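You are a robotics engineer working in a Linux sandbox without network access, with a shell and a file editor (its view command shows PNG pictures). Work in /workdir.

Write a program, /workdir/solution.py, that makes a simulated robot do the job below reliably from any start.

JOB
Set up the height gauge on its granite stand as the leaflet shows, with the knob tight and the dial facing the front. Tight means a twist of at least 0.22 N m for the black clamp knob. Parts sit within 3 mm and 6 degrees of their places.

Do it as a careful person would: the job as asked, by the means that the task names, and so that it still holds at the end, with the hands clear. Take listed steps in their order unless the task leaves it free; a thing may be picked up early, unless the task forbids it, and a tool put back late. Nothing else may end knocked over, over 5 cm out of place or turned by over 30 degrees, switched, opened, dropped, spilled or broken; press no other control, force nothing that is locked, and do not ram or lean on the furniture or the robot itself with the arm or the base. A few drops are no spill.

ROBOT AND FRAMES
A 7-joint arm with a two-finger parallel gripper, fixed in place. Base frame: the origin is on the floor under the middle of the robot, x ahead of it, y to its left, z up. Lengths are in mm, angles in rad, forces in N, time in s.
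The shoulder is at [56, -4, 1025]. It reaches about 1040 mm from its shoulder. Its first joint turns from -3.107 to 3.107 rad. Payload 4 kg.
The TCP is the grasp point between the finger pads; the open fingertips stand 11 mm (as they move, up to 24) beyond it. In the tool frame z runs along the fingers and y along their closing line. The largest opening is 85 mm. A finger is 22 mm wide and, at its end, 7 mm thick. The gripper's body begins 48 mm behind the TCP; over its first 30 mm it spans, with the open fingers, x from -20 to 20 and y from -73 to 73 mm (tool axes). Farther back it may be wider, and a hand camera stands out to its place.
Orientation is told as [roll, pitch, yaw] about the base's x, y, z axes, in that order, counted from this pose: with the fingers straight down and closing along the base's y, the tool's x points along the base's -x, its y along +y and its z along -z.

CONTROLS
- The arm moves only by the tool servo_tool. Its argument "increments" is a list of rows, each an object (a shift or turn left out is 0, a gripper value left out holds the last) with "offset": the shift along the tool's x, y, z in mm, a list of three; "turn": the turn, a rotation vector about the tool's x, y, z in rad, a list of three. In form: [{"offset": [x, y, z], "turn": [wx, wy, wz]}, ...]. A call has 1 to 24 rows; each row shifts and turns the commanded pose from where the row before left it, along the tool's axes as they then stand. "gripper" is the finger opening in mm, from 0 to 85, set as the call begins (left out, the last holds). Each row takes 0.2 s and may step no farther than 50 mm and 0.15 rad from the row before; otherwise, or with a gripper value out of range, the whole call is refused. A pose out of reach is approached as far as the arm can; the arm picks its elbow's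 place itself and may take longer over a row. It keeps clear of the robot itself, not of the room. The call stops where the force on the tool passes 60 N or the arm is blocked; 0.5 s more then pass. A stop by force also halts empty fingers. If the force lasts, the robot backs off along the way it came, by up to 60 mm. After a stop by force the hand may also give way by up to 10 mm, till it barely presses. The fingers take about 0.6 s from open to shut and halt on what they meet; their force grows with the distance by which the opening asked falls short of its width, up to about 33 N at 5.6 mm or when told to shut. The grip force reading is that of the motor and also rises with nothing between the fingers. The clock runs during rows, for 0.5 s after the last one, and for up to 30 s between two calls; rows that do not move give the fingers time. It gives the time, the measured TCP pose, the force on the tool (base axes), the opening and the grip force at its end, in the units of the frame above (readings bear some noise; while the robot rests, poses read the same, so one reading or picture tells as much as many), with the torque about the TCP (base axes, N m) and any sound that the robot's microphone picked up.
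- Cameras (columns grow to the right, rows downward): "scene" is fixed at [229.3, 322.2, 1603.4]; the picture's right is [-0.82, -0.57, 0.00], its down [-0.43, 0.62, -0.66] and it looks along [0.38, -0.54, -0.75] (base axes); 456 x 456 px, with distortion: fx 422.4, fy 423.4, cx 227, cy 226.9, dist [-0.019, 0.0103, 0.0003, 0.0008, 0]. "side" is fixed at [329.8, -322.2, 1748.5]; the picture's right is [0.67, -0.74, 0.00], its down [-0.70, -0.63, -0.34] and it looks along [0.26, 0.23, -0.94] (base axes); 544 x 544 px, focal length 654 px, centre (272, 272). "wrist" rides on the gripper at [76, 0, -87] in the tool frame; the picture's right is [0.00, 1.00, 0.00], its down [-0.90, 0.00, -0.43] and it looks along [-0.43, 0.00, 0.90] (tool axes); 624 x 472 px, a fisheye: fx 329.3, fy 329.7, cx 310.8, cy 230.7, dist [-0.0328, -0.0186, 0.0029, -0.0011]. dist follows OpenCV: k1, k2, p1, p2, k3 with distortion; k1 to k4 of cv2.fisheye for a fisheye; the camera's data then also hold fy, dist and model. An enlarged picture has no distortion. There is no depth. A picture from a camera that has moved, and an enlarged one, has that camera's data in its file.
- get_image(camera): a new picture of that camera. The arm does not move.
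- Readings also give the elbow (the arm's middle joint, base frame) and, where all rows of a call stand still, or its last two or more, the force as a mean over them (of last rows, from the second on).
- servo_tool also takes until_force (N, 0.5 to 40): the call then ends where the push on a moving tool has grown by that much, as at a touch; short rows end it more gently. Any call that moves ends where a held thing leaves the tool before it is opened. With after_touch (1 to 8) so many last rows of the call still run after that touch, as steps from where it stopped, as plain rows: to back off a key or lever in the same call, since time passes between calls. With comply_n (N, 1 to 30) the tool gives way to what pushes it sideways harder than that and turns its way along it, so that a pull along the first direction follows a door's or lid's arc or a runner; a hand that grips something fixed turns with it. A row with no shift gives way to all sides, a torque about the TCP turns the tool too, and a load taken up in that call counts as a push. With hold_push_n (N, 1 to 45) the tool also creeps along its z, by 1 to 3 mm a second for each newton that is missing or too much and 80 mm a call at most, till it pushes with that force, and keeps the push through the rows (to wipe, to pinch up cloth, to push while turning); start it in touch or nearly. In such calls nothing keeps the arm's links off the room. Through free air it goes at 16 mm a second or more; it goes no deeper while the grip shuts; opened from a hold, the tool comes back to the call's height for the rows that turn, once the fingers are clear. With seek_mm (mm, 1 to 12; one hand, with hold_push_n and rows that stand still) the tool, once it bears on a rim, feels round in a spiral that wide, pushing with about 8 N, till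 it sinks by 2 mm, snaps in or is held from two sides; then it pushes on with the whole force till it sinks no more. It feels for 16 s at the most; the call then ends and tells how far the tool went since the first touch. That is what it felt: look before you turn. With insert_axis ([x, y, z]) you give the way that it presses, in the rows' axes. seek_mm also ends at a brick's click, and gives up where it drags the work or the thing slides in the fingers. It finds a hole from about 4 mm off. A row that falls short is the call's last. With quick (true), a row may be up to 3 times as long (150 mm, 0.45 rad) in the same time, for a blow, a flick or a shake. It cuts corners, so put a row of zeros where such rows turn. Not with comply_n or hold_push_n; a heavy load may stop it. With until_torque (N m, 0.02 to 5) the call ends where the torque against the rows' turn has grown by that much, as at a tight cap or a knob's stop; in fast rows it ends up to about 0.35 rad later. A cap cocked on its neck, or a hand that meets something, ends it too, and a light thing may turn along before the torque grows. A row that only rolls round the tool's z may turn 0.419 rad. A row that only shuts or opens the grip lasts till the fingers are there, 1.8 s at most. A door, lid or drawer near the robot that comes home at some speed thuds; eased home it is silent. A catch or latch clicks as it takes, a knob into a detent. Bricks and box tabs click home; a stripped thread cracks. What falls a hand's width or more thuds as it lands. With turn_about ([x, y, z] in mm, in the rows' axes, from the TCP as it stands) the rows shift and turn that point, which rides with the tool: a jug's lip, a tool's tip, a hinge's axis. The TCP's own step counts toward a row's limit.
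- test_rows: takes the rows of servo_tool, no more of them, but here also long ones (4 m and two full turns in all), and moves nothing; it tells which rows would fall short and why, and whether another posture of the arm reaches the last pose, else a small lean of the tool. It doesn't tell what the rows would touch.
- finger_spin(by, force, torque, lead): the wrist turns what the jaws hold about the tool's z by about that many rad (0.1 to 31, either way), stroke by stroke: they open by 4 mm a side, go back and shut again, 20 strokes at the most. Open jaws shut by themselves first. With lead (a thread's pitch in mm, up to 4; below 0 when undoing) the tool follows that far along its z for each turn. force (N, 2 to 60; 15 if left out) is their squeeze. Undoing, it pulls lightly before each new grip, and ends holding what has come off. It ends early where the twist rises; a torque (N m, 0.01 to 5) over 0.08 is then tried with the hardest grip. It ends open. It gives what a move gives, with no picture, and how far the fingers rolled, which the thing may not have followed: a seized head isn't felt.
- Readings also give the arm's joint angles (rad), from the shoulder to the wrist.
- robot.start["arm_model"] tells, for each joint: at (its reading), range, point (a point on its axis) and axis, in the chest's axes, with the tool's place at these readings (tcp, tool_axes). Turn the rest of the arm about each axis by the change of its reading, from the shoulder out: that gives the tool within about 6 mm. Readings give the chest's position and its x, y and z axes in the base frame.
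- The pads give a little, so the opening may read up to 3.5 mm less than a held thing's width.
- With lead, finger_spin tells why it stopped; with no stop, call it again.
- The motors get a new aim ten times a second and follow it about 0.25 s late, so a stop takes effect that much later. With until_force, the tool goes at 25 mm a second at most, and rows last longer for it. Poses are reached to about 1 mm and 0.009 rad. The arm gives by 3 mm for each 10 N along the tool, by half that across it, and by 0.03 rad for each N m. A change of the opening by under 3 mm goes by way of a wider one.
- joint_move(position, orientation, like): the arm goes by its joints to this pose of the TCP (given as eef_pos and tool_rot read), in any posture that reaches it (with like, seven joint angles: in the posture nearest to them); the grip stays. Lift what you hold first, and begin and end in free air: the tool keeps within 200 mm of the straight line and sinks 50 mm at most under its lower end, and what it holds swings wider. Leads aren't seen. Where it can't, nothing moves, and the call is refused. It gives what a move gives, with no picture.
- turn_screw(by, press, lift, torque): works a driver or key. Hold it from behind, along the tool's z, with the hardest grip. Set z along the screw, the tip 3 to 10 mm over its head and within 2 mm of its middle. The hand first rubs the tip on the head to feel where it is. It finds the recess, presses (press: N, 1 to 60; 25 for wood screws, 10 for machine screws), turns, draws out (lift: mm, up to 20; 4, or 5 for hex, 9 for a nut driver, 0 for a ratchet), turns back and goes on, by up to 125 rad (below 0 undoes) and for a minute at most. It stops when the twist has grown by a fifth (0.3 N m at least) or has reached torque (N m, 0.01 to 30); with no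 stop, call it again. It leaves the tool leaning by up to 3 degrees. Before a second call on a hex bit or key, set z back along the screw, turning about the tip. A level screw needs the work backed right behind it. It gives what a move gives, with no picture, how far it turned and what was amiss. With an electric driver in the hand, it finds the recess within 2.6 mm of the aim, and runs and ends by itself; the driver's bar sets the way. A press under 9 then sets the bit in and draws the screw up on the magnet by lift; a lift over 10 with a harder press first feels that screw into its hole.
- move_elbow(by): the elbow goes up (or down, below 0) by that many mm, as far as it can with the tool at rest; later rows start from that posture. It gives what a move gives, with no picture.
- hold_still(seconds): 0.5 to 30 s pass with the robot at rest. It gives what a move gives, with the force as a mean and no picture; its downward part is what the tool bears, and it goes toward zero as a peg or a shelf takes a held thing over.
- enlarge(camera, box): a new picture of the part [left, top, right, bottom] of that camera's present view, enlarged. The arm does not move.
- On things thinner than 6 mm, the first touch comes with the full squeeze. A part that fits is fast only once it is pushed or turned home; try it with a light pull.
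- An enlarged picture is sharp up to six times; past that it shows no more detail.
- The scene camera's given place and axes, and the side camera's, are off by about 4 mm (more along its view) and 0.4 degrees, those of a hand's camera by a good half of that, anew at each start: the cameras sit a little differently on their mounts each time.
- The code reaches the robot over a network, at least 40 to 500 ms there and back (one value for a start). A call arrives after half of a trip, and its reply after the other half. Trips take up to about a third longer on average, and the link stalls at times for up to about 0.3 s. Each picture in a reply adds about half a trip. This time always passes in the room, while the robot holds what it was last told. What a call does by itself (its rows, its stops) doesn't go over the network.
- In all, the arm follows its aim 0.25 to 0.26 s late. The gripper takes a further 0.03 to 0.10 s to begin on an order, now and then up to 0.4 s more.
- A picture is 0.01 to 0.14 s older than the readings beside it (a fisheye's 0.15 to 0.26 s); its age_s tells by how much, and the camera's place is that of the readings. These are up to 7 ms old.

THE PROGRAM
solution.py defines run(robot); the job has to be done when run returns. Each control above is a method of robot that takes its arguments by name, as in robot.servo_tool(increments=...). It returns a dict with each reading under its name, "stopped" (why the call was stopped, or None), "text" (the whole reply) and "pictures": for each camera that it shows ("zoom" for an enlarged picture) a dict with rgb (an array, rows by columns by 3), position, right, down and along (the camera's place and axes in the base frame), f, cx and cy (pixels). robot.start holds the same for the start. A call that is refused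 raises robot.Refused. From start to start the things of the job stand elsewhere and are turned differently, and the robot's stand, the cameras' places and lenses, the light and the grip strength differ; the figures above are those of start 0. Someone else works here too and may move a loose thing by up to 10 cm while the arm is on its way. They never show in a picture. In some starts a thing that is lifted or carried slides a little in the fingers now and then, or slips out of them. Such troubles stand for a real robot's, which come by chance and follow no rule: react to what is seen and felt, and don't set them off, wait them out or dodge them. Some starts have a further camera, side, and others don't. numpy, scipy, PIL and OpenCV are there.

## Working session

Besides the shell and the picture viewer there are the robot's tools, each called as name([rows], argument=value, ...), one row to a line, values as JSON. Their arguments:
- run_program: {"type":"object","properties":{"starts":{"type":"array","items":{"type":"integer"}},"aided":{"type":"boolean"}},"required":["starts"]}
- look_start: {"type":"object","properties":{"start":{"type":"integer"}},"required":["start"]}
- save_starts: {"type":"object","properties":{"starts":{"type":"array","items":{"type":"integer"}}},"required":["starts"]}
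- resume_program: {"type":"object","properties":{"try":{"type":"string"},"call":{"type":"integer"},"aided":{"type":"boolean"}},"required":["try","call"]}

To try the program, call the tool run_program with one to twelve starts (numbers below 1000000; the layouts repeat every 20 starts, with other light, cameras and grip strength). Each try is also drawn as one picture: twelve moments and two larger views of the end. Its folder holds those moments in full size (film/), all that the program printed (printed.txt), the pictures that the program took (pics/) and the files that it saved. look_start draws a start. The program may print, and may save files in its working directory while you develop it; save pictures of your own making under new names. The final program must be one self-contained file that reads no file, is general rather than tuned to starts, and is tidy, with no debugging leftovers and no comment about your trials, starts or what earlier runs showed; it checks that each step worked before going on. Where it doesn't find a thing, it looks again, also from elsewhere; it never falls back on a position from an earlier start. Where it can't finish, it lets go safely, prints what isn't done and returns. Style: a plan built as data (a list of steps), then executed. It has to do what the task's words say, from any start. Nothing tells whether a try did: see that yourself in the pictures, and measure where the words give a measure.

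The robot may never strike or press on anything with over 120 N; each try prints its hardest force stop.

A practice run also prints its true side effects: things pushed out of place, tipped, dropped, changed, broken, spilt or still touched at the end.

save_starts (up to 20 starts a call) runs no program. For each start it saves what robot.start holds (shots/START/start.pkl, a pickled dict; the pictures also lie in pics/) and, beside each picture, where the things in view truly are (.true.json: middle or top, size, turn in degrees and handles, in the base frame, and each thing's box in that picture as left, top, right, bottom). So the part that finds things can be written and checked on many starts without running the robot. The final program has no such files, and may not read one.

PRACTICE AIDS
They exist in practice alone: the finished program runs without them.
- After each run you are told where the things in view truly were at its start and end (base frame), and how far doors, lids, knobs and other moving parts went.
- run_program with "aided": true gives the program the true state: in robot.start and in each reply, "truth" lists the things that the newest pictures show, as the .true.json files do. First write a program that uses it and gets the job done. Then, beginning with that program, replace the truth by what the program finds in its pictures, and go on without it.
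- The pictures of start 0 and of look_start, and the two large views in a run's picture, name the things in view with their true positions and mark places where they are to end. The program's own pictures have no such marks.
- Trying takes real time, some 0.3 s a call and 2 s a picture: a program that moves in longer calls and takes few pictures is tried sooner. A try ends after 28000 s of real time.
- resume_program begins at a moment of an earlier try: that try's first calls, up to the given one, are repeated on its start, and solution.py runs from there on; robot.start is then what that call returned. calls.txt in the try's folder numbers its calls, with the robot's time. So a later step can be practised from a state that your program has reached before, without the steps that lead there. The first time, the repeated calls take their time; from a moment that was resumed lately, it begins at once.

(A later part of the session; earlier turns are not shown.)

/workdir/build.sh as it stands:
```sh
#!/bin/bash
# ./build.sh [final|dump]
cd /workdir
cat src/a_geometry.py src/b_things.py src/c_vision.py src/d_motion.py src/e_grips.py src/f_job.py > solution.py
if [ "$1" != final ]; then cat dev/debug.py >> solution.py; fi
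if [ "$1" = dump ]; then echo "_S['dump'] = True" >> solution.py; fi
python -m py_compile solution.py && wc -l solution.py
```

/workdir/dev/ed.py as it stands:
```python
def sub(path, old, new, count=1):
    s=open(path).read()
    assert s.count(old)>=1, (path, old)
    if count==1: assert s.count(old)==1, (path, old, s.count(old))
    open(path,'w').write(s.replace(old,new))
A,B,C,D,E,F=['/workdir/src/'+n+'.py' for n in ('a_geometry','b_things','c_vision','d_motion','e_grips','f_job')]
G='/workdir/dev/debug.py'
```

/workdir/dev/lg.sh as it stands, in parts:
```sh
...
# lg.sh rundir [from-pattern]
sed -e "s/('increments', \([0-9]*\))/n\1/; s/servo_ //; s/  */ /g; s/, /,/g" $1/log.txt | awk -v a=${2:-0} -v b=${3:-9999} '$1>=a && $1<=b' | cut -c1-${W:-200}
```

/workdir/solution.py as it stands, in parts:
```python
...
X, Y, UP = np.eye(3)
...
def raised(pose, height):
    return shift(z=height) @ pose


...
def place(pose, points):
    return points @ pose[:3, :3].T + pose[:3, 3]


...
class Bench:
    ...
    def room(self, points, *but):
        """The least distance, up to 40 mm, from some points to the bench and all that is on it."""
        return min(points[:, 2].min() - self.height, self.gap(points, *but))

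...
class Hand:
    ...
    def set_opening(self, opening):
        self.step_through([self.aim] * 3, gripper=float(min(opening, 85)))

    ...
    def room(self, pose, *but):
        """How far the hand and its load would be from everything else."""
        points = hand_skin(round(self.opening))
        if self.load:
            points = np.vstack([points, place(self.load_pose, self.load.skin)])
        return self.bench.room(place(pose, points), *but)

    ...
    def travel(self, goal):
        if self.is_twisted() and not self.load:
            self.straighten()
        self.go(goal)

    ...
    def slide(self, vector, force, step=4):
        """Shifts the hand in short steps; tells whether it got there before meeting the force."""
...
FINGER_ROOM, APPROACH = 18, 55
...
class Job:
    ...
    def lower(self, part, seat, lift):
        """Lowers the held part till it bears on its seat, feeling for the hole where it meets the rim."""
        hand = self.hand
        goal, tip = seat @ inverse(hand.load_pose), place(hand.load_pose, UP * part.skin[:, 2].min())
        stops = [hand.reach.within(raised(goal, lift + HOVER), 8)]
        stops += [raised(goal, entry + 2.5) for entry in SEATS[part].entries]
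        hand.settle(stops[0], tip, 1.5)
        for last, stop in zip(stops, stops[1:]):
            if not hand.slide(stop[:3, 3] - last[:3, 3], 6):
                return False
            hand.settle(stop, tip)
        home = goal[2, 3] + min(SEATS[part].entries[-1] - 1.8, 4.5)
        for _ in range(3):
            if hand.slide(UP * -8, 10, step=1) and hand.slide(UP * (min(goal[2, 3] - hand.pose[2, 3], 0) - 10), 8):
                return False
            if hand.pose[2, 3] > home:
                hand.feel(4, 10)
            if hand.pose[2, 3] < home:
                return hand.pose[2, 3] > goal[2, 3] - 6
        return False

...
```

```bash
cd /workdir; diff -ru src_030 src | grep -v "^diff\|^---\|^+++" | cut -c1-140; ./build.sh final; awk 'length>120' solution.py; python -m pyflakes solution.py 2>&1 | head
```

```text
@@ -104,6 +104,9 @@
     def add_mat(self, overview):
         self.grid, self.mat = overview.grid, self.mat | overview.mat
 
+    def is_on_mat(self, point):
+        return filled(self.mat, 20).flat[np.linalg.norm(self.grid - point, axis=2).argmin()] > 0
+
     def add_board(self, a, b):
         """A leaflet rises from its lower edge a to b, leaning away from the robot."""
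         axes = np.c_[np.cross(unit(b - a), UP), unit(b - a), UP]
@@ -8,6 +8,9 @@
 Move = namedtuple("Move", "cost hold start end")
 NO_MOVE = Move(np.inf, None, None, None)
 
+STANDOFF, PUSH_LENGTHS, PUSH_LEANS = 5, range(20, 141, 24), (0, -0.25, 0.25, -0.55, 0.55)
+Push = namedtuple("Push", "cost start way length")  # start: the hand, STANDOFF behind the part
+
 
 @functools.cache
 def holds_of(part):
@@ -36,7 +39,7 @@
     def __init__(self, hand, part, pose, limits=ANYHOW, heading=None):
         self.hand, self.part, self.pose, self.limits, self.heading = hand, part, pose, limits, heading
         self.lift, self.efforts, self.afterwards = hand.bench.way_out(part, pose), {}, self
-        count = 1 if not part.is_round else 24 if abs(pose[2, 2]) > 0.97 else 2
+        count = 24 if part.is_round else 1
         self.spun = np.array([pose @ turn(UP * 2 * PI * k / count) for k in range(count)])
         self.least = np.array([self.grips(hold)[0].min(initial=np.inf) for hold in holds_of(part)])
 
@@ -64,6 +67,9 @@
             self.efforts[index] = self.rate(holds_of(self.part)[index], margin=1.2)
         return self.efforts[index]
 
+    def has_grip(self):
+        return any(self.effort(index)[0] < np.inf for index in np.argsort(self.least))
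+
     def crowding(self, grip, width, margin):
         """A cost for the hand's nearness to other things as it comes, grips and lifts; infinite within the margin."""
         bench, away = self.hand.bench, self.hand.reach.within(backed(grip, APPROACH), 3)
@@ -97,7 +103,7 @@
         return min((move._replace(cost=move.cost + cost) for move, cost in moves), key=lambda move: move.cost)
 
     reached, others = [(0, goal)], None
-    while reached:
+    while reached and any(start.has_grip() for start in starts):
         move = onward(starts)
         if move.hold:
             return move
@@ -105,4 +111,41 @@
         costs = [(onward([station.afterwards]).cost, station) for station in others]
         reached = [(cost, station) for cost, station in costs if cost < np.inf]
         others = [station for cost, station in costs if cost == np.inf]
-    raise Trouble(f"no grip brings the {goal.part.name} to its place")
+    return NO_MOVE
+
+
+def pushes(hand, part, pose):
+    """The ways to push a part along the mat; a long part is pushed square to an end or a side."""
+    bench, skin, centre = hand.bench, place(pose, part.skin), part.centre(pose)
+    closest, level = min(bench.gap(skin, part), 3) - 1.5, min(pose[:3, :3].T, key=lambda axis: abs(axis[2]))
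+    for heading in np.arange(0, 2 * PI, PI / 2 if part.radius > 40 else PI / 8):
+        lane = shift(*centre[:2], bench.height) @ turn(UP * (heading + np.arctan2(level[1], level[0])))
+        local, way = place(inverse(lane), skin), lane[:3, 0]
+        lane = lane @ shift(x=local[np.abs(local[:, 1]) < 11, 0].min())
+        for length in PUSH_LENGTHS:
+            gap = bench.gap(skin + way * length, part)
+            if gap < closest or not bench.is_on_mat(centre + way * length):
+                break
+            cost, start = pusher(hand, part, lane, np.abs(local[:, 1:]).max(0), length)
+            if start is None:
+                break
+            yield Push(cost + abs(length - 70) / 50 + 3 * ramp(gap, 35, 0), start, way, length)
+
+
+def pusher(hand, part, lane, extent, length):
+    """The cost and the pose of the easiest start for the shut fingers, to push a part along the x of a lane.
+    The part begins at the lane's origin; its extent is that to each side, and upward."""
+    bench, fingers, options = hand.bench, hand_skin(0), []
+    for side, ahead, yaw, aside in itertools.product(PUSH_LEANS, PUSH_LEANS, np.arange(4) * PI / 2, (0, -6, 6)):
+        pose = hand_pose(np.array([0, aside, 0, side, ahead, yaw])) @ shift(z=-fingertip(0))
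+        points = place(pose, fingers)
+        points[:, 2] += (rise := 4 - points[:, 2].min())
+        front = points[(np.abs(points[:, 1:]) < extent).all(1), 0].max(initial=0)
+        start = lane @ shift(x=-STANDOFF - front, z=rise) @ pose
+        strain = max(hand.reach.strain(frame(lane[:3, 0] * gone) @ start) for gone in (0, STANDOFF + length))
+        options.append((strain + 4 * np.hypot(side, ahead) + abs(aside) / 4 + abs(np.sin(yaw - PI / 2)), start))
+    for cost, start in sorted(options, key=lambda option: option[0]):
+        shifts = [lane[:3, 0] * gone for gone in np.linspace(0, STANDOFF + length, 10)] + [UP * 20, UP * APPROACH]
+        if cost < np.inf and all(bench.gap(place(start, fingers) + step, part) > 2.5 for step in shifts):
+            return cost, start
+    return np.inf, None
@@ -92,8 +92,8 @@
         return any(self.identify(thing, guess, [self.camera.close_up(place(guess, thing.skin), 35)],
                                  [self.bench.height]) for guess in self.guesses(thing, overview, 0.62)[:2])
 
-    def examine(self, part, guess):
-        """Looks from two sides, and from a safe height, for a part that may lie anyhow near a guess."""
+    def two_views(self, part, guess):
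+        """Close-ups from two sides, and from a safe height, of the place where a part is guessed to be."""
         views = []
         self.poses[part] = guess
         try:
@@ -103,6 +103,11 @@
                 views.append(self.camera.close_up(place(guess, part.skin), 35))
         finally:
             del self.poses[part]
+        return views
+
+    def examine(self, part, guess):
+        """Looks for a part that may lie anyhow near a guess."""
+        views = self.two_views(part, guess)
         return self.identify(part, guess, views, self.bench.floors(views[0].eye, part.centre(guess)))
 
     def measure(self, thing, play=None):
@@ -159,15 +164,27 @@
         raise Trouble(f"the {thing.name} is not found")
 
     def has_dropped_in(self, part, last):
-        """Whether a part that was last seen near its seat sits there."""
+        """Whether a part that was last seen near its seat sits there, or has caught on the way."""
         pose = self.rest_of(part)
         if np.linalg.norm((part.centre(pose) - last)[:2]) < 120:
             self.poses[part] = pose
             if self.confirm(part):
                 return True
             del self.poses[part]
+            with contextlib.suppress(Trouble):
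+                return part in (SLEEVE, ARM) and self.hangs_on_column(part)
         return False
 
+    def hangs_on_column(self, part):
+        """Whether a part hangs aslant on the tip of the column."""
+        tip, others = self.poses[STAND] @ COLUMN @ shift(z=165), self.bench.solids(part)
+        views = self.two_views(part, tip)
+        fit = best_of(refit_freely(views, part, tip @ turn(UP * heading) @ turn(X * 0.35), others)
+                      for heading in np.arange(24) * PI / 12)
+        if fit.share > 0.7:
+            self.record(part, fit.pose)
+        return fit.share > 0.7
+
     def survey(self):
         """Looks the whole bench over."""
         missing = [STAND, HOLDER, TILE, ARM, SLEEVE, ANVIL, KNOB, DIAL]
@@ -273,14 +290,20 @@
                         stations[-1].afterwards = stations[-2]
         return stations
 
-    def plan_move(self, part):
+    def plan_move(self, part, pose):
         def other_stations():
             headings = HEADINGS[1:] if part is DIAL else []
             return self.spare_stations(part) + [self.seat_station(part, heading) for heading in headings]
 
-        starts = [Station(self.hand, part, part.tidied(self.poses[part]) @ twin) for twin in part.twins]
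+        starts = [Station(self.hand, part, part.tidied(pose) @ twin) for twin in part.twins]
         return first_move(starts, self.seat_station(part), other_stations)
 
+    def plan_push(self, part, pose):
+        for push in sorted(pushes(self.hand, part, pose), key=lambda push: push.cost):
+            if self.plan_move(part, frame(push.way * push.length) @ pose).hold:
+                return push
+        raise Trouble(f"no grip brings the {part.name} to its place")
+
     # ---- handling the parts
 
     def grip(self, part, hold, play=LOOSE):
@@ -312,6 +335,23 @@
             self.let_go()
             raise Trouble(f"the {part.name} slid to the fingertips")
 
+    def push_free(self, part):
+        """Pushes a part that lies too close to something for any grip to where there is room."""
+        hand, pose = self.hand, part.tidied(self.poses[part])
+        push = self.plan_push(part, pose)
+        near = hand.reach.within(raised(push.start, APPROACH), 5)
+        hand.travel(near)
+        hand.set_opening(0)
+        hand.settle(near, tolerance=1.5)
+        if not hand.slide(push.start[:3, 3] - near[:3, 3], 6):
+            raise Trouble(f"the fingers met something on the way to the {part.name}")
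+        hand.slide(push.way * (STANDOFF + push.length), 10)
+        gone = (hand.pose - push.start)[:3, 3] @ push.way - STANDOFF
+        self.poses[part] = frame(push.way * max(gone, 0)) @ pose
+        hand.slide(push.way * -STANDOFF, 6)
+        hand.follow(hand.line_to(hand.aim, raised(hand.aim, APPROACH)))
+        hand.set_opening(50)
+
     def lift(self):
         """Draws the held part up till it is free, or lets go where it sticks."""
         hand, part = self.hand, self.hand.load
@@ -430,7 +470,10 @@
                 if part is not KNOB:
                     finder.fitted[part] = SEATS[part].pose
                 return
-            move = self.plan_move(part)
+            move = self.plan_move(part, self.poses[part])
+            if not move.hold:
+                self.push_free(part)
+                continue
             self.pick(part, move)
             if move.end.heading is None:
                 self.put_down(move.end)
@@ -468,7 +511,10 @@
         self.poses[KNOB] = frame(self.poses[KNOB][:3, 3])
         start, end = (Station(self.hand, KNOB, pose, self.knob_limits())
                       for pose in (self.poses[KNOB], self.finder.seat_of(KNOB)))
-        self.grip(KNOB, first_move([start], end, list).hold, ON_FLOOR)
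+        hold = link(start, end).hold
+        if not hold:
+            raise Trouble("the hand has no room to turn the knob")
+        self.grip(KNOB, hold, ON_FLOOR)
         lowest = self.finder.seat_of(KNOB)[2, 3] - 2.5
         tight = any(self.spin_knob(31) for _ in range(8) if self.poses[KNOB][2, 3] > lowest)
         self.release()
1978 solution.py
python3.13: No module named pyflakes
```

```bash
cd /workdir; cat > /tmp/e5.py <<'EOF'
exec(open('/workdir/dev/ed.py').read())
sub(F,'''        hand.travel(near)
        hand.set_opening(0)
''','''        hand.set_opening(0)
        hand.travel(near)
''')
sub(F,'''raised(hand.aim, APPROACH)))
        hand.set_opening(50)
''','''raised(hand.aim, APPROACH)))
''')
sub(E,'''        points[:, 2] += (rise := 4 - points[:, 2].min())
        front = points[(np.abs(points[:, 1:]) < extent).all(1), 0].max(initial=0)
''','''        rise = 4 - points[:, 2].min()
        front = points[(np.abs(points + UP * rise)[:, 1:] < extent).all(1), 0].max(initial=0)
''')
sub(F,'''"""Pushes a part that lies too close to something for any grip to where there is room."""''','''"""Where a part lies too close to something to be gripped, pushes it out into the open."""''')
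EOF
python /tmp/e5.py; ./build.sh; echo "PLAN = PLAN[:3] + PLAN[4:5]; _S['cap'] = 200" >> solution.py
```

```text
2132 solution.py
```

resume_program(try="runs/031_start222", call=108, aided=false)

```text
start 222: the program ran to its end; ended at 704 s after 203 calls; force stops 0; side effects: hg sleeve is still touched; picture: runs/037_start222/film.png
truly, at the start (base frame, mm): granite gauge stand middle [530.0, 30.0, 831.0], turned -90.0 degrees; round anvil middle [387.0, 28.0, 752.0], turned -117.0 degrees; brass height sleeve middle [634.0, 8.0, 794.0], turned 59.0 degrees; blue gauge arm middle [371.0, -84.0, 752.0], turned 166.0 degrees; dial gauge middle [620.0, -167.0, 801.0], turned -98.0 degrees; black clamp knob middle [501.0, -162.0, 751.0], turned -36.0 degrees; anvil holder middle [420.0, 190.0, 747.0], turned -90.0 degrees; leaflet middle [788.0, 7.0, 873.0], turned -85.0 degrees
truly, at the end (base frame, mm): granite gauge stand middle [530.0, 30.0, 831.0], turned -90.0 degrees; round anvil middle [500.0, 31.0, 780.0], turned 6.0 degrees; brass height sleeve middle [566.0, 30.0, 1014.0], turned -146.0 degrees; blue gauge arm middle [371.0, -84.0, 752.0], turned 166.0 degrees; dial gauge middle [620.0, -167.0, 801.0], turned -98.0 degrees; black clamp knob middle [501.0, -162.0, 751.0], turned -36.0 degrees; leaflet middle [788.0, 7.0, 873.0], turned -85.0 degrees; gauge holder middle [620.0, -167.0, 764.0], turned -98.0 degrees; anvil holder middle [420.0, 190.0, 747.0], turned -90.0 degrees
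the views of the stand disagree
the views of the stand disagree
        ^^^^^^^^^^^^^^^^^^^^^^^^^^^^^
SystemError: call cap
```

```bash
cd /workdir; grep -a "fit granite\|FAILED\|PRINT\|plan_push c\|recognise brass\|is_seated [TF]\|>> pick\|>> lower" runs/037_start222/log.txt | tr -s ' ' | cut -c1-150 | tail -32; n=$(grep -an "<< plan_push" runs/037_start222/log.txt | head -1 | cut -d: -f1); sed -n "$n,+10p" runs/037_start222/log.txt | tr -s ' ' | sed -e "s/('increments', /(/" -e 's/ T \[.*\] w/ w/' | cut -c1-130; grep -ac "disagree" runs/03[01]_*/printed.txt | grep -v ":0"
```

```text
 60 383.4 fit granite stand 0.71 n 175 [530.84 25.57 830.88] yaw -90.2 tilt 0.1
 60 383.4 PRINT measure the stand: the views of the stand disagree
 63 390.4 fit granite stand 0.79 n 197 [534.55 30.95 834.57] yaw -90.2 tilt 0.1
 66 397.3 fit granite stand 0.62 n 155 [528.22 37.04 832.91] yaw -90.1 tilt 0.3
 69 404.2 fit granite stand 0.77 n 195 [534.98 30.99 830.85] yaw -90.2 tilt 0.0
 72 408.6 fit granite stand 0.86 n 215 [534.4 30.77 833.83] yaw -90.3 tilt 0.1
 75 415.5 fit granite stand 0.71 n 176 [530.62 25.74 830.99] yaw -90.1 tilt 0.1
 75 415.5 PRINT measure the stand: the views of the stand disagree
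 78 422.6 fit granite stand 0.79 n 198 [534.62 31.04 834.84] yaw -90.2 tilt 0.2
 81 429.7 fit granite stand 0.64 n 159 [528.07 36.77 833.14] yaw -90.2 tilt 0.3
 84 436.6 fit granite stand 0.77 n 194 [535.04 30.78 830.6 ] yaw -90.1 tilt 0.0
 88 442.9 fit granite stand 0.86 n 216 [534.89 31.13 833.7 ] yaw -90.3 tilt 0.2
 91 449.8 fit granite stand 0.70 n 173 [530.7 25.46 831.02] yaw -90.1 tilt 0.1
110 507.2 recognise brass sleeve 2 share 0.83 merit 4.27 [622.49 74.07 756.65] yaw -76.4 tilt 90.0 cpu 2.2
110 507.2 << is_seated False [-96.8 48.28 -22.41] [-7.77 89.69 7.73] cpu 0.0
110 507.2 << plan_push cost 1.8 [610.09 145.51 768.81 0. -0. 3.31] way [ 0.17 -0.99 0. ] 68 cpu 4.3
129 570.1 recognise brass sleeve 2 share 0.84 merit 4.50 [633.09 9.56 755.62] yaw 14.5 tilt 90.0 cpu 2.2
129 570.1 << is_seated False [ 74.1 77.49 -23.32] [ 122.14 10.74 -122.12] cpu 0.0
129 570.1 >> pick brass sleeve
146 606.0 fit granite stand 0.98 n 90 [529.96 31.42 831.99] yaw -90.1 tilt 0.1
151 617.6 fit granite stand 0.94 n 89 [530.35 30.25 831.8 ] yaw -89.7 tilt 0.1
151 617.6 >> lower brass sleeve 152
158 627.6 fit granite stand 0.94 n 87 [530.1 30.62 831.66] yaw -89.8 tilt 0.1
158 627.6 >> lower brass sleeve 152
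164 636.5 fit granite stand 0.95 n 90 [530.09 30.52 831.51] yaw -89.8 tilt 0.1
164 636.5 >> lower brass sleeve 152
170 645.5 fit granite stand 0.97 n 92 [529.77 30.33 831.49] yaw -89.8 tilt 0.1
170 645.5 >> lower brass sleeve 152
183 671.9 << is_seated False [127.09 -7.17 -37.64] [ 0.14 -0.07 89.63] cpu 0.0
183 671.9 >> pick brass sleeve
201 702.4 fit granite stand 0.97 n 97 [529.76 30.34 831.58] yaw -89.8 tilt 0.1
201 702.4 >> lower brass sleeve 152
110 507.2 << plan_push cost 1.8 [610.09 145.51 768.81 0. -0. 3.31] way [ 0.17 -0.99 0. ] 68 cpu 4.3
111 518.7 . servo_ (3) ('gripper', 0.0) p [563.0, 25.9, 980.9] F [0.2, 0.5, 0.4] w 0.0 j [0.9, 1.4, -0.9, 1.1] 
111 518.7 >> straighten
112 521.1 . move_e ('by', 69.932458675323) p [563.0, 25.8, 980.6] F [0.3, 0.0, 0.3] w 0.0 j [0.5, 0.6, -0.4, 0.8] 
113 523.7 . servo_ (9) p [562.9, 25.5, 1119.3] F [0.0, 0.2, 1.3] w 0.0 j [0.4, 0.7, -0.3, 1.7] 
114 528.4 . joint_ ('position', [440.0, 0.0, 1120.0]) ('orientation', [0.0, 0.0, 3.141592653589793]) ('like', [0, 0.2, 0, 1.4, 0, 
115 532.9 . servo_ (17) p [609.2, 146.4, 893.7] F [0.2, 0.7, 0.1] w 0.0 j [0.2, -0.0, 0.0, 1.1] 
116 534.9 . servo_ (6) p [609.0, 145.5, 823.0] F [0.4, -0.3, 0.4] w 0.0 j [0.2, -0.0, 0.0, 1.0] 
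116 534.9 settled in 0 from [-1.09 -0.01 -0.81] to [-1.09 -0.01 -0.81] [-0.07 0.4 -0.19] aim off [1.09 0.01 0.81]
117 538.4 . servo_ (14) ('until_force', 6) p [608.8, 146.1, 768.8] F [0.4, -0.8, -0.3] w 0.0 j [0.2, -0.0, 0.0, 0.9] 
118 543.0 . servo_ (19) ('until_force', 10) p [621.9, 75.1, 768.9] F [0.1, 1.7, 1.2] w 0.0 j [0.1, -0.1, 0.1, 0.9] 
```

```bash
cd /workdir; grep -a "<< calibrate" runs/037_start222/log.txt runs/033_start222/log.txt runs/032_start222/log.txt | tr -s ' ' | cut -c1-220; awk '$1>=146 && $1<=164' runs/037_start222/log.txt | tr -s ' ' | sed -e "s/('increments', /(/" | cut -c1-175; grep -a "PRINT" runs/033_start222/log.txt
```

```text
runs/037_start222/log.txt: 91 449.8 << calibrate mount [0.05 4.98 1.51] [-0.01 0.1 -0.25] bench 740.93 [529.9 30.46 831.93] yaw -90.0 tilt 0.0 cpu 2.0
runs/033_start222/log.txt: 60 376.1 << calibrate mount [0.08 4.52 1.97] [-0.04 0.05 -0.13] bench 740.16 [529.94 30.47 831.16] yaw -90.1 tilt 0.0 | true [530.0, 30.0, 831.0] -90.0 0 cpu 1.6
runs/032_start222/log.txt: 35 76.3 << calibrate mount [0.09 4.24 2.25] [-0.05 0.09 -0.35] bench 739.92 [530.2 30.49 830.92] yaw -89.6 tilt 0.1 | true [530.0, 30.0, 831.0] -90.0 0 cpu 2.2
146 606.0 fit granite stand 0.98 n 90 [529.96 31.42 831.99] yaw -90.1 tilt 0.1
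146 606.0 >> hover
147 612.0 . servo_ (18) p [571.3, 37.8, 1066.6] F [-0.2, -0.1, -4.8] T [0.08, -0.05, -0.01] w 30.9 j [0.3, 0.0, 0.3, 1.9] 
148 616.3 . servo_ (18) p [574.5, 31.9, 1071.9] F [0.2, -0.4, -4.1] T [0.02, -0.02, 0.02] w 30.9 j [0.1, 0.0, -0.0, 1.9] 
150 617.6 load 0.99 n 203 bite 15 change [ 0.31 -0.43 2.32] [ 0.56 -0.6 -0.22] [ 570.88 32.37 1011.93] yaw -90.2 tilt 5.2
151 617.6 fit granite stand 0.94 n 89 [530.35 30.25 831.8 ] yaw -89.7 tilt 0.1
151 617.6 >> lower brass sleeve 152
152 619.9 . servo_ (1) p [574.6, 29.5, 1073.0] F [-1.1, 0.1, -4.1] T [-0.05, 0.01, -0.01] w 30.9 j [0.1, 0.0, -0.0, 1.9] 
152 619.9 settled in 1 from [-0.41 2.19 -2.08] to [-0.31 -0.21 -1.08] [ 0.45 -0.03 -0.43] aim off [0.41 0.11 0.48]
153 623.1 . servo_ (13) ('until_force', 6) p [573.8, 30.1, 1037.4] F [0.7, 0.0, -3.6] T [-0.01, -0.05, 0.01] w 30.9 j [0.1, 0.0, -0.0, 1.8] STOP
153 623.1 << lower False cpu 0.0
153 623.1 >> lift
154 624.3 . servo_ (2) ('until_force', 15) p [574.2, 30.0, 1045.3] F [0.1, -0.3, -4.4] T [0.01, -0.03, 0.0] w 30.9 j [0.1, 0.0, -0.0, 1.8] 
154 624.3 >> hover
155 626.4 . servo_ (5) p [575.3, 29.9, 1074.3] F [-0.4, -0.2, -4.9] T [0.01, -0.04, -0.02] w 30.9 j [0.1, 0.0, -0.0, 1.9] 
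157 627.6 load 0.99 n 199 bite 15 change [-0.05 -0.01 -0.01] [ 0. -0.08 -0. ] [ 571.8 30.67 1014.11] yaw -89.7 tilt 5.2
158 627.6 fit granite stand 0.94 n 87 [530.1 30.62 831.66] yaw -89.8 tilt 0.1
158 627.6 >> lower brass sleeve 152
158 627.6 settled in 0 from [ 1.16 -0.1 0.08] to [ 1.16 -0.1 0.08] [ 0.47 -0.32 0.11] aim off [-0.23 0.7 0.08]
159 632.0 . servo_ (13) ('until_force', 6) p [574.8, 30.5, 1037.7] F [0.1, -0.7, -3.2] T [-0.02, 0.01, -0.03] w 30.9 j [0.1, 0.0, -0.0, 1.8] STOP
159 632.0 << lower False cpu 0.0
159 632.0 >> lift
160 633.2 . servo_ (2) ('until_force', 15) p [574.8, 30.6, 1045.0] F [-0.4, -0.4, -4.9] T [0.02, -0.04, -0.01] w 30.9 j [0.1, 0.0, -0.0, 1.8] 
160 633.2 >> hover
161 635.2 . servo_ (5) p [575.0, 31.2, 1074.5] F [-0.2, 0.1, -4.0] T [-0.02, -0.04, 0.01] w 30.9 j [0.1, 0.0, -0.0, 1.9] 
163 636.5 load 0.99 n 202 bite 15 change [-0.04 -0. 0.01] [ 0. -0.06 -0. ] [ 570.81 31.42 1014.25] yaw -89.7 tilt 4.8
164 636.5 fit granite stand 0.95 n 90 [530.09 30.52 831.51] yaw -89.8 tilt 0.1
164 636.5 >> lower brass sleeve 152
164 636.5 settled in 0 from [0.54 0.42 0.4 ] to [0.54 0.42 0.4 ] [ 0.04 -0.14 0.09] aim off [-0.22 -0.26 -0.27]
265  969.8 PRINT The height gauge is set up.
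```

```bash
cd /workdir; cat > /tmp/e6.py <<'EOF'
exec(open('/workdir/dev/ed.py').read())
sub(F,'''hand.slide(stop[:3, 3] - last[:3, 3], 6)''','''hand.slide(place(stop, tip) - place(last, tip), 6)''')
EOF
python /tmp/e6.py; ./build.sh; echo "PLAN = PLAN[:3] + PLAN[4:5]; _S['cap'] = 320" >> solution.py
```

```text
2132 solution.py
```

resume_program(try="runs/031_start222", call=108, aided=false)

```text
start 222: the program ran to its end; ended at 590 s after 140 calls; force stops 0; side effects: none; picture: runs/038_start222/film.png
truly, at the start (base frame, mm): granite gauge stand middle [530.0, 30.0, 831.0], turned -90.0 degrees; round anvil middle [387.0, 28.0, 752.0], turned -117.0 degrees; brass height sleeve middle [634.0, 8.0, 794.0], turned 59.0 degrees; blue gauge arm middle [371.0, -84.0, 752.0], turned 166.0 degrees; dial gauge middle [620.0, -167.0, 801.0], turned -98.0 degrees; black clamp knob middle [501.0, -162.0, 751.0], turned -36.0 degrees; anvil holder middle [420.0, 190.0, 747.0], turned -90.0 degrees; leaflet middle [788.0, 7.0, 873.0], turned -85.0 degrees
truly, at the end (base frame, mm): granite gauge stand middle [530.0, 30.0, 831.0], turned -90.0 degrees; round anvil middle [500.0, 31.0, 780.0], turned 6.0 degrees; brass height sleeve middle [565.0, 30.0, 832.0], turned -59.0 degrees; blue gauge arm middle [371.0, -84.0, 752.0], turned 166.0 degrees; dial gauge middle [620.0, -167.0, 801.0], turned -98.0 degrees; black clamp knob middle [501.0, -162.0, 751.0], turned -36.0 degrees; leaflet middle [788.0, 7.0, 873.0], turned -85.0 degrees; gauge holder middle [620.0, -167.0, 764.0], turned -98.0 degrees; anvil holder middle [420.0, 190.0, 747.0], turned -90.0 degrees
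The height gauge is set up.
```

```bash
cd /workdir; grep -a "PRINT\|plan_push c\|recognise brass\|is_seated [TF]\|>> pick\|<< lower\| load " runs/038_start222/log.txt | tr -s ' ' | cut -c1-150 | tail -16
```

```text
 11 269.9 recognise brass sleeve 1 share 0.99 merit 4.04 [627.73 74.22 757.16] yaw -94.9 tilt 89.4 cpu 0.5
 79 443.1 recognise brass sleeve 2 share 0.88 merit 4.51 [622.94 74.31 755.42] yaw 121.2 tilt 89.9 cpu 2.2
 79 443.1 << is_seated False [ 9.27 67.13 -23.4 ] [ 122.12 10.34 -122.23] cpu 0.0
 79 443.1 << plan_push cost 1.8 [610.84 145.82 768.62 0. -0. 3.31] way [ 0.17 -0.99 0. ] 68 cpu 4.1
 96 498.0 recognise brass sleeve 2 share 0.81 merit 4.31 [632.88 8.95 756.02] yaw 80.9 tilt 89.8 cpu 2.2
 96 498.0 << is_seated False [ 74.61 77.17 -22.83] [ 122.1 10.39 -122.38] cpu 0.0
 96 498.0 >> pick brass sleeve
107 520.7 load 0.87 n 110 bite 19 change [-0.07 -0.42 0.59] [ 0.04 -0.12 -0.04] [633.65 8.64 763.64] yaw -70.0 tilt 90.2
112 536.2 load 0.80 n 155 bite 7 change [-6.56 -0.11 10.84] [-0.37 -6.27 0.93] [ 562.4 18.61 1013.01] yaw -90.1 tilt 6.1
116 540.5 load 0.86 n 160 bite 8 change [ 0.41 0.11 -2.7 ] [-0.08 -0.83 0.05] [ 566.02 33.25 1015.56] yaw -89.8 tilt 0.7
130 576.8 << lower True cpu 0.0
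138 589.9 << is_seated True [ 0.98 -0.3 -1.14] [ 0.63 -0.03 0. ] cpu 0.0
138 589.9 PRINT The height gauge is set up.
```

```bash
cd /workdir; ./build.sh final; awk 'length>120' solution.py; grep -n "_S\b\|DEBUG\|truth\|open(" solution.py; cp solution.py dev/final_039.py; rm -rf src_039; cp -r src src_039
```

```text
1977 solution.py
```

run_program(starts=[260,261,262,263,264,265,266,267,268,269], aided=false)

```text
start 260: the program ran to its end; ended at 661 s after 244 calls; force stops 0; side effects: none; picture: runs/039_start260/film.png
truly, at the start (base frame, mm): granite gauge stand middle [653.0, -102.0, 831.0], turned 103.0 degrees; round anvil middle [480.0, -69.0, 752.0], turned 65.0 degrees; brass height sleeve middle [470.0, -178.0, 794.0], turned -98.0 degrees; blue gauge arm middle [601.0, -366.0, 752.0], turned -96.0 degrees; dial gauge middle [717.0, -245.0, 801.0], turned 177.0 degrees; black clamp knob middle [533.0, -234.0, 751.0], turned -99.0 degrees; anvil holder middle [520.0, 90.0, 747.0], turned -90.0 degrees; gauge holder middle [680.0, -250.0, 764.0], turned -90.0 degrees; leaflet middle [862.0, -30.0, 873.0], turned -92.0 degrees
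truly, at the end (base frame, mm): granite gauge stand middle [653.0, -102.0, 831.0], turned 103.0 degrees; round anvil middle [682.0, -95.0, 780.0], turned 41.0 degrees; brass height sleeve middle [619.0, -110.0, 832.0], turned -88.0 degrees; blue gauge arm middle [648.0, -103.0, 898.0], turned 103.0 degrees; dial gauge middle [682.0, -96.0, 923.0], turned 103.0 degrees; black clamp knob middle [618.0, -110.0, 921.0], turned -120.0 degrees; anvil holder middle [520.0, 90.0, 747.0], turned -90.0 degrees
The height gauge is set up.

start 261: the program ran to its end; ended at 576 s after 226 calls; force stops 0; side effects: none; picture: runs/039_start261/film.png
truly, at the start (base frame, mm): granite gauge stand middle [550.0, -4.0, 831.0], turned -96.0 degrees; round anvil middle [513.0, 234.0, 752.0], turned 22.0 degrees; brass height sleeve middle [617.0, 163.0, 794.0], turned -152.0 degrees; blue gauge arm middle [388.0, -7.0, 752.0], turned -107.0 degrees; dial gauge middle [582.0, -182.0, 801.0], turned -106.0 degrees; black clamp knob middle [426.0, -210.0, 751.0], turned -104.0 degrees; anvil holder middle [420.0, 190.0, 747.0], turned -90.0 degrees; red hose plug middle [475.0, 445.0, 748.0], turned -176.0 degrees; green hose plug middle [425.0, 445.0, 748.0], turned -176.0 degrees
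truly, at the end (base frame, mm): granite gauge stand middle [550.0, -4.0, 831.0], turned -96.0 degrees; round anvil middle [520.0, 0.0, 780.0], turned 27.0 degrees; brass height sleeve middle [584.0, -8.0, 832.0], turned 178.0 degrees; blue gauge arm middle [554.0, -4.0, 898.0], turned -97.0 degrees; dial gauge middle [520.0, 0.0, 923.0], turned -97.0 degrees; black clamp knob middle [585.0, -8.0, 921.0], turned -118.0 degrees; anvil holder middle [420.0, 190.0, 747.0], turned -90.0 degrees; gauge holder middle [582.0, -182.0, 764.0], turned -106.0 degrees; leaflet middle [779.0, -58.0, 873.0], turned -88.0 degrees
The height gauge is set up.

start 262: the program ran to its end; ended at 578 s after 234 calls; force stops 0; side effects: none; picture: runs/039_start262/film.png
truly, at the start (base frame, mm): granite gauge stand middle [530.0, 30.0, 831.0], turned -90.0 degrees; round anvil middle [387.0, 28.0, 752.0], turned -117.0 degrees; brass height sleeve middle [634.0, 8.0, 794.0], turned 59.0 degrees; blue gauge arm middle [371.0, -84.0, 752.0], turned 166.0 degrees; dial gauge middle [620.0, -167.0, 801.0], turned -98.0 degrees; black clamp knob middle [501.0, -162.0, 751.0], turned -36.0 degrees; anvil holder middle [420.0, 190.0, 747.0], turned -90.0 degrees; blue hose plug middle [375.0, 445.0, 748.0], turned -176.0 degrees; green hose plug middle [425.0, 445.0, 748.0], turned -176.0 degrees; red hose plug middle [475.0, 445.0, 748.0], turned -176.0 degrees; yellow hose plug middle [525.0, 445.0, 748.0], turned -176.0 degrees
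truly, at the end (base frame, mm): granite gauge stand middle [530.0, 30.0, 831.0], turned -90.0 degrees; round anvil middle [500.0, 30.0, 780.0], turned -169.0 degrees; brass height sleeve middle [564.0, 30.0, 832.0], turned 34.0 degrees; blue gauge arm middle [534.0, 30.0, 898.0], turned -90.0 degrees; dial gauge middle [500.0, 30.0, 923.0], turned -90.0 degrees; black clamp knob middle [565.0, 30.0, 921.0], turned -33.0 degrees; anvil holder middle [420.0, 190.0, 747.0], turned -90.0 degrees; gauge holder middle [619.0, -166.0, 764.0], turned -98.0 degrees
The height gauge is set up.

start 263: the program ran to its end; ended at 661 s after 268 calls; force stops 0; side effects: none; picture: runs/039_start263/film.png
truly, at the start (base frame, mm): granite gauge stand middle [609.0, -166.0, 831.0], turned -26.0 degrees; round anvil middle [591.0, 34.0, 752.0], turned 32.0 degrees; brass height sleeve middle [543.0, -303.0, 794.0], turned -26.0 degrees; blue gauge arm middle [449.0, -197.0, 752.0], turned 15.0 degrees; dial gauge middle [645.0, -386.0, 801.0], turned -77.0 degrees; black clamp knob middle [382.0, -393.0, 751.0], turned -37.0 degrees
truly, at the end (base frame, mm): granite gauge stand middle [609.0, -166.0, 831.0], turned -26.0 degrees; round anvil middle [596.0, -192.0, 780.0], turned -43.0 degrees; brass height sleeve middle [624.0, -135.0, 832.0], turned 3.0 degrees; blue gauge arm middle [611.0, -162.0, 898.0], turned -27.0 degrees; dial gauge middle [596.0, -192.0, 923.0], turned -26.0 degrees; black clamp knob middle [625.0, -134.0, 921.0], turned -23.0 degrees; anvil holder middle [470.0, -10.0, 747.0], turned -90.0 degrees; blue hose plug middle [425.0, 245.0, 748.0], turned -176.0 degrees; green hose plug middle [475.0, 245.0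, 748.0], turned -176.0 degrees
put the anvil into the socket: the round anvil is not where it was
The height gauge is set up.

start 264: the program ran to its end; ended at 640 s after 238 calls; force stops 0; side effects: none; picture: runs/039_start264/film.png
truly, at the start (base frame, mm): granite gauge stand middle [658.0, -129.0, 831.0], turned -83.0 degrees; round anvil middle [697.0, 155.0, 752.0], turned 70.0 degrees; brass height sleeve middle [471.0, -65.0, 794.0], turned -39.0 degrees; blue gauge arm middle [538.0, -63.0, 752.0], turned -6.0 degrees; dial gauge middle [705.0, -314.0, 801.0], turned -101.0 degrees; black clamp knob middle [554.0, -268.0, 751.0], turned 6.0 degrees
truly, at the end (base frame, mm): granite gauge stand middle [658.0, -129.0, 831.0], turned -82.0 degrees; round anvil middle [628.0, -133.0, 780.0], turned 24.0 degrees; brass height sleeve middle [693.0, -124.0, 832.0], turned -37.0 degrees; blue gauge arm middle [662.0, -128.0, 898.0], turned -83.0 degrees; dial gauge middle [628.0, -132.0, 923.0], turned -82.0 degrees; black clamp knob middle [692.0, -124.0, 921.0], turned -23.0 degrees; anvil holder middle [570.0, 40.0, 747.0], turned -90.0 degrees
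The height gauge is set up.

start 265: the program ran to its end; ended at 620 s after 249 calls; force stops 0; side effects: none; picture: runs/039_start265/film.png
truly, at the start (base frame, mm): granite gauge stand middle [627.0, -95.0, 831.0], turned -97.0 degrees; round anvil middle [688.0, 69.0, 752.0], turned 28.0 degrees; brass height sleeve middle [477.0, -100.0, 794.0], turned -119.0 degrees; blue gauge arm middle [462.0, -240.0, 752.0], turned -147.0 degrees; dial gauge middle [671.0, -295.0, 801.0], turned -67.0 degrees; black clamp knob middle [583.0, -237.0, 751.0], turned 22.0 degrees; gauge holder middle [671.0, -295.0, 764.0], turned -67.0 degrees; worn felt middle [590.0, -530.0, 752.0], turned -90.0 degrees
truly, at the end (base frame, mm): granite gauge stand middle [628.0, -95.0, 831.0], turned -97.0 degrees; round anvil middle [598.0, -91.0, 780.0], turned -115.0 degrees; brass height sleeve middle [663.0, -98.0, 832.0], turned -116.0 degrees; blue gauge arm middle [632.0, -95.0, 898.0], turned -97.0 degrees; dial gauge middle [598.0, -91.0, 923.0], turned -96.0 degrees; black clamp knob middle [662.0, -99.0, 921.0], turned 52.0 degrees; anvil holder middle [520.0, 90.0, 747.0], turned -90.0 degrees
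The height gauge is set up.

start 266: the program ran to its end; ended at 674 s after 259 calls; force stops 0; side effects: none; picture: runs/039_start266/film.png
truly, at the start (base frame, mm): granite gauge stand middle [703.0, -44.0, 831.0], turned -112.0 degrees; round anvil middle [766.0, 99.0, 752.0], turned 178.0 degrees; brass height sleeve middle [551.0, -101.0, 794.0], turned -48.0 degrees; blue gauge arm middle [536.0, 24.0, 752.0], turned -96.0 degrees; dial gauge middle [711.0, -237.0, 801.0], turned -107.0 degrees; black clamp knob middle [609.0, -230.0, 751.0], turned 47.0 degrees
truly, at the end (base frame, mm): granite gauge stand middle [703.0, -44.0, 831.0], turned -112.0 degrees; round anvil middle [675.0, -33.0, 780.0], turned 142.0 degrees; brass height sleeve middle [735.0, -58.0, 832.0], turned -48.0 degrees; blue gauge arm middle [707.0, -45.0, 898.0], turned -113.0 degrees; dial gauge middle [675.0, -32.0, 923.0], turned -112.0 degrees; black clamp knob middle [735.0, -57.0, 921.0], turned -6.0 degrees; anvil holder middle [570.0, 140.0, 747.0], turned -90.0 degrees
put the anvil into the socket: the round anvil is not where it was
The height gauge is set up.

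start 267: the program ran to its end; ended at 619 s after 229 calls; force stops 0; side effects: none; picture: runs/039_start267/film.png
truly, at the start (base frame, mm): granite gauge stand middle [570.0, -1.0, 831.0], turned -106.0 degrees; round anvil middle [583.0, 266.0, 752.0], turned -32.0 degrees; brass height sleeve middle [486.0, -181.0, 794.0], turned 76.0 degrees; blue gauge arm middle [396.0, 4.0, 752.0], turned 1.0 degrees; dial gauge middle [602.0, -162.0, 801.0], turned -108.0 degrees; black clamp knob middle [568.0, -271.0, 751.0], turned -132.0 degrees; anvil holder middle [470.0, 140.0, 747.0], turned -90.0 degrees; blue hose plug middle [425.0, 395.0, 748.0], turned -176.0 degrees; green hose plug middle [475.0, 395.0, 748.0], turned -176.0 degrees; red hose plug middle [525.0, 395.0, 748.0], turned -176.0 degrees; yellow hose plug middle [575.0, 395.0, 748.0], turned -176.0 degrees
truly, at the end (base frame, mm): granite gauge stand middle [570.0, -1.0, 831.0], turned -106.0 degrees; round anvil middle [541.0, 7.0, 780.0], turned -26.0 degrees; brass height sleeve middle [603.0, -10.0, 832.0], turned 92.0 degrees; blue gauge arm middle [574.0, -2.0, 898.0], turned -106.0 degrees; dial gauge middle [540.0, 7.0, 923.0], turned -106.0 degrees; black clamp knob middle [603.0, -11.0, 921.0], turned -61.0 degrees; anvil holder middle [470.0, 140.0, 747.0], turned -90.0 degrees; gauge holder middle [601.0, -163.0, 764.0], turned -108.0 degrees
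The height gauge is set up.

start 268: the program ran to its end; ended at 642 s after 269 calls; force stops 0; side effects: none; picture: runs/039_start268/film.png
truly, at the start (base frame, mm): granite gauge stand middle [639.0, 22.0, 831.0], turned 77.0 degrees; round anvil middle [507.0, 30.0, 752.0], turned 147.0 degrees; brass height sleeve middle [634.0, 189.0, 794.0], turned -36.0 degrees; blue gauge arm middle [488.0, -63.0, 752.0], turned -53.0 degrees; dial gauge middle [682.0, -190.0, 801.0], turned -78.0 degrees; black clamp knob middle [462.0, -206.0, 751.0], turned -84.0 degrees; worn felt middle [590.0, -430.0, 752.0], turned -90.0 degrees
truly, at the end (base frame, mm): granite gauge stand middle [654.0, -39.0, 831.0], turned 78.0 degrees; round anvil middle [683.0, -45.0, 780.0], turned 88.0 degrees; brass height sleeve middle [619.0, -32.0, 832.0], turned -56.0 degrees; blue gauge arm middle [649.0, -39.0, 898.0], turned 78.0 degrees; dial gauge middle [683.0, -46.0, 923.0], turned 78.0 degrees; black clamp knob middle [619.0, -32.0, 921.0], turned -70.0 degrees; anvil holder middle [520.0, 190.0, 747.0], turned -90.0 degrees
measure the stand: the stand is not where it was
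The height gauge is set up.

start 269: the program ran to its end; ended at 707 s after 264 calls; force stops 0; side effects: none; picture: runs/039_start269/film.png
truly, at the start (base frame, mm): granite gauge stand middle [663.0, -29.0, 831.0], turned -92.0 degrees; round anvil middle [525.0, 65.0, 752.0], turned 93.0 degrees; brass height sleeve middle [695.0, 123.0, 794.0], turned -126.0 degrees; blue gauge arm middle [491.0, -217.0, 752.0], turned 45.0 degrees; dial gauge middle [704.0, -203.0, 801.0], turned -66.0 degrees; black clamp knob middle [584.0, -228.0, 751.0], turned 145.0 degrees; anvil holder middle [520.0, 140.0, 747.0], turned -90.0 degrees; gauge holder middle [705.0, -203.0, 764.0], turned -66.0 degrees; leaflet middle [893.0, -63.0, 873.0], turned -95.0 degrees
truly, at the end (base frame, mm): granite gauge stand middle [663.0, -29.0, 831.0], turned -92.0 degrees; round anvil middle [633.0, -28.0, 780.0], turned 133.0 degrees; brass height sleeve middle [698.0, -30.0, 832.0], turned -135.0 degrees; blue gauge arm middle [667.0, -29.0, 898.0], turned -92.0 degrees; dial gauge middle [633.0, -28.0, 923.0], turned -92.0 degrees; black clamp knob middle [698.0, -30.0, 921.0], turned 144.0 degrees; anvil holder middle [520.0, 140.0, 747.0], turned -90.0 degrees
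put the anvil into the socket: the round anvil is not where it was
The height gauge is set up.
```

```bash
cd /workdir; cmp solution.py dev/final_039.py && echo same
```

```text
same
```

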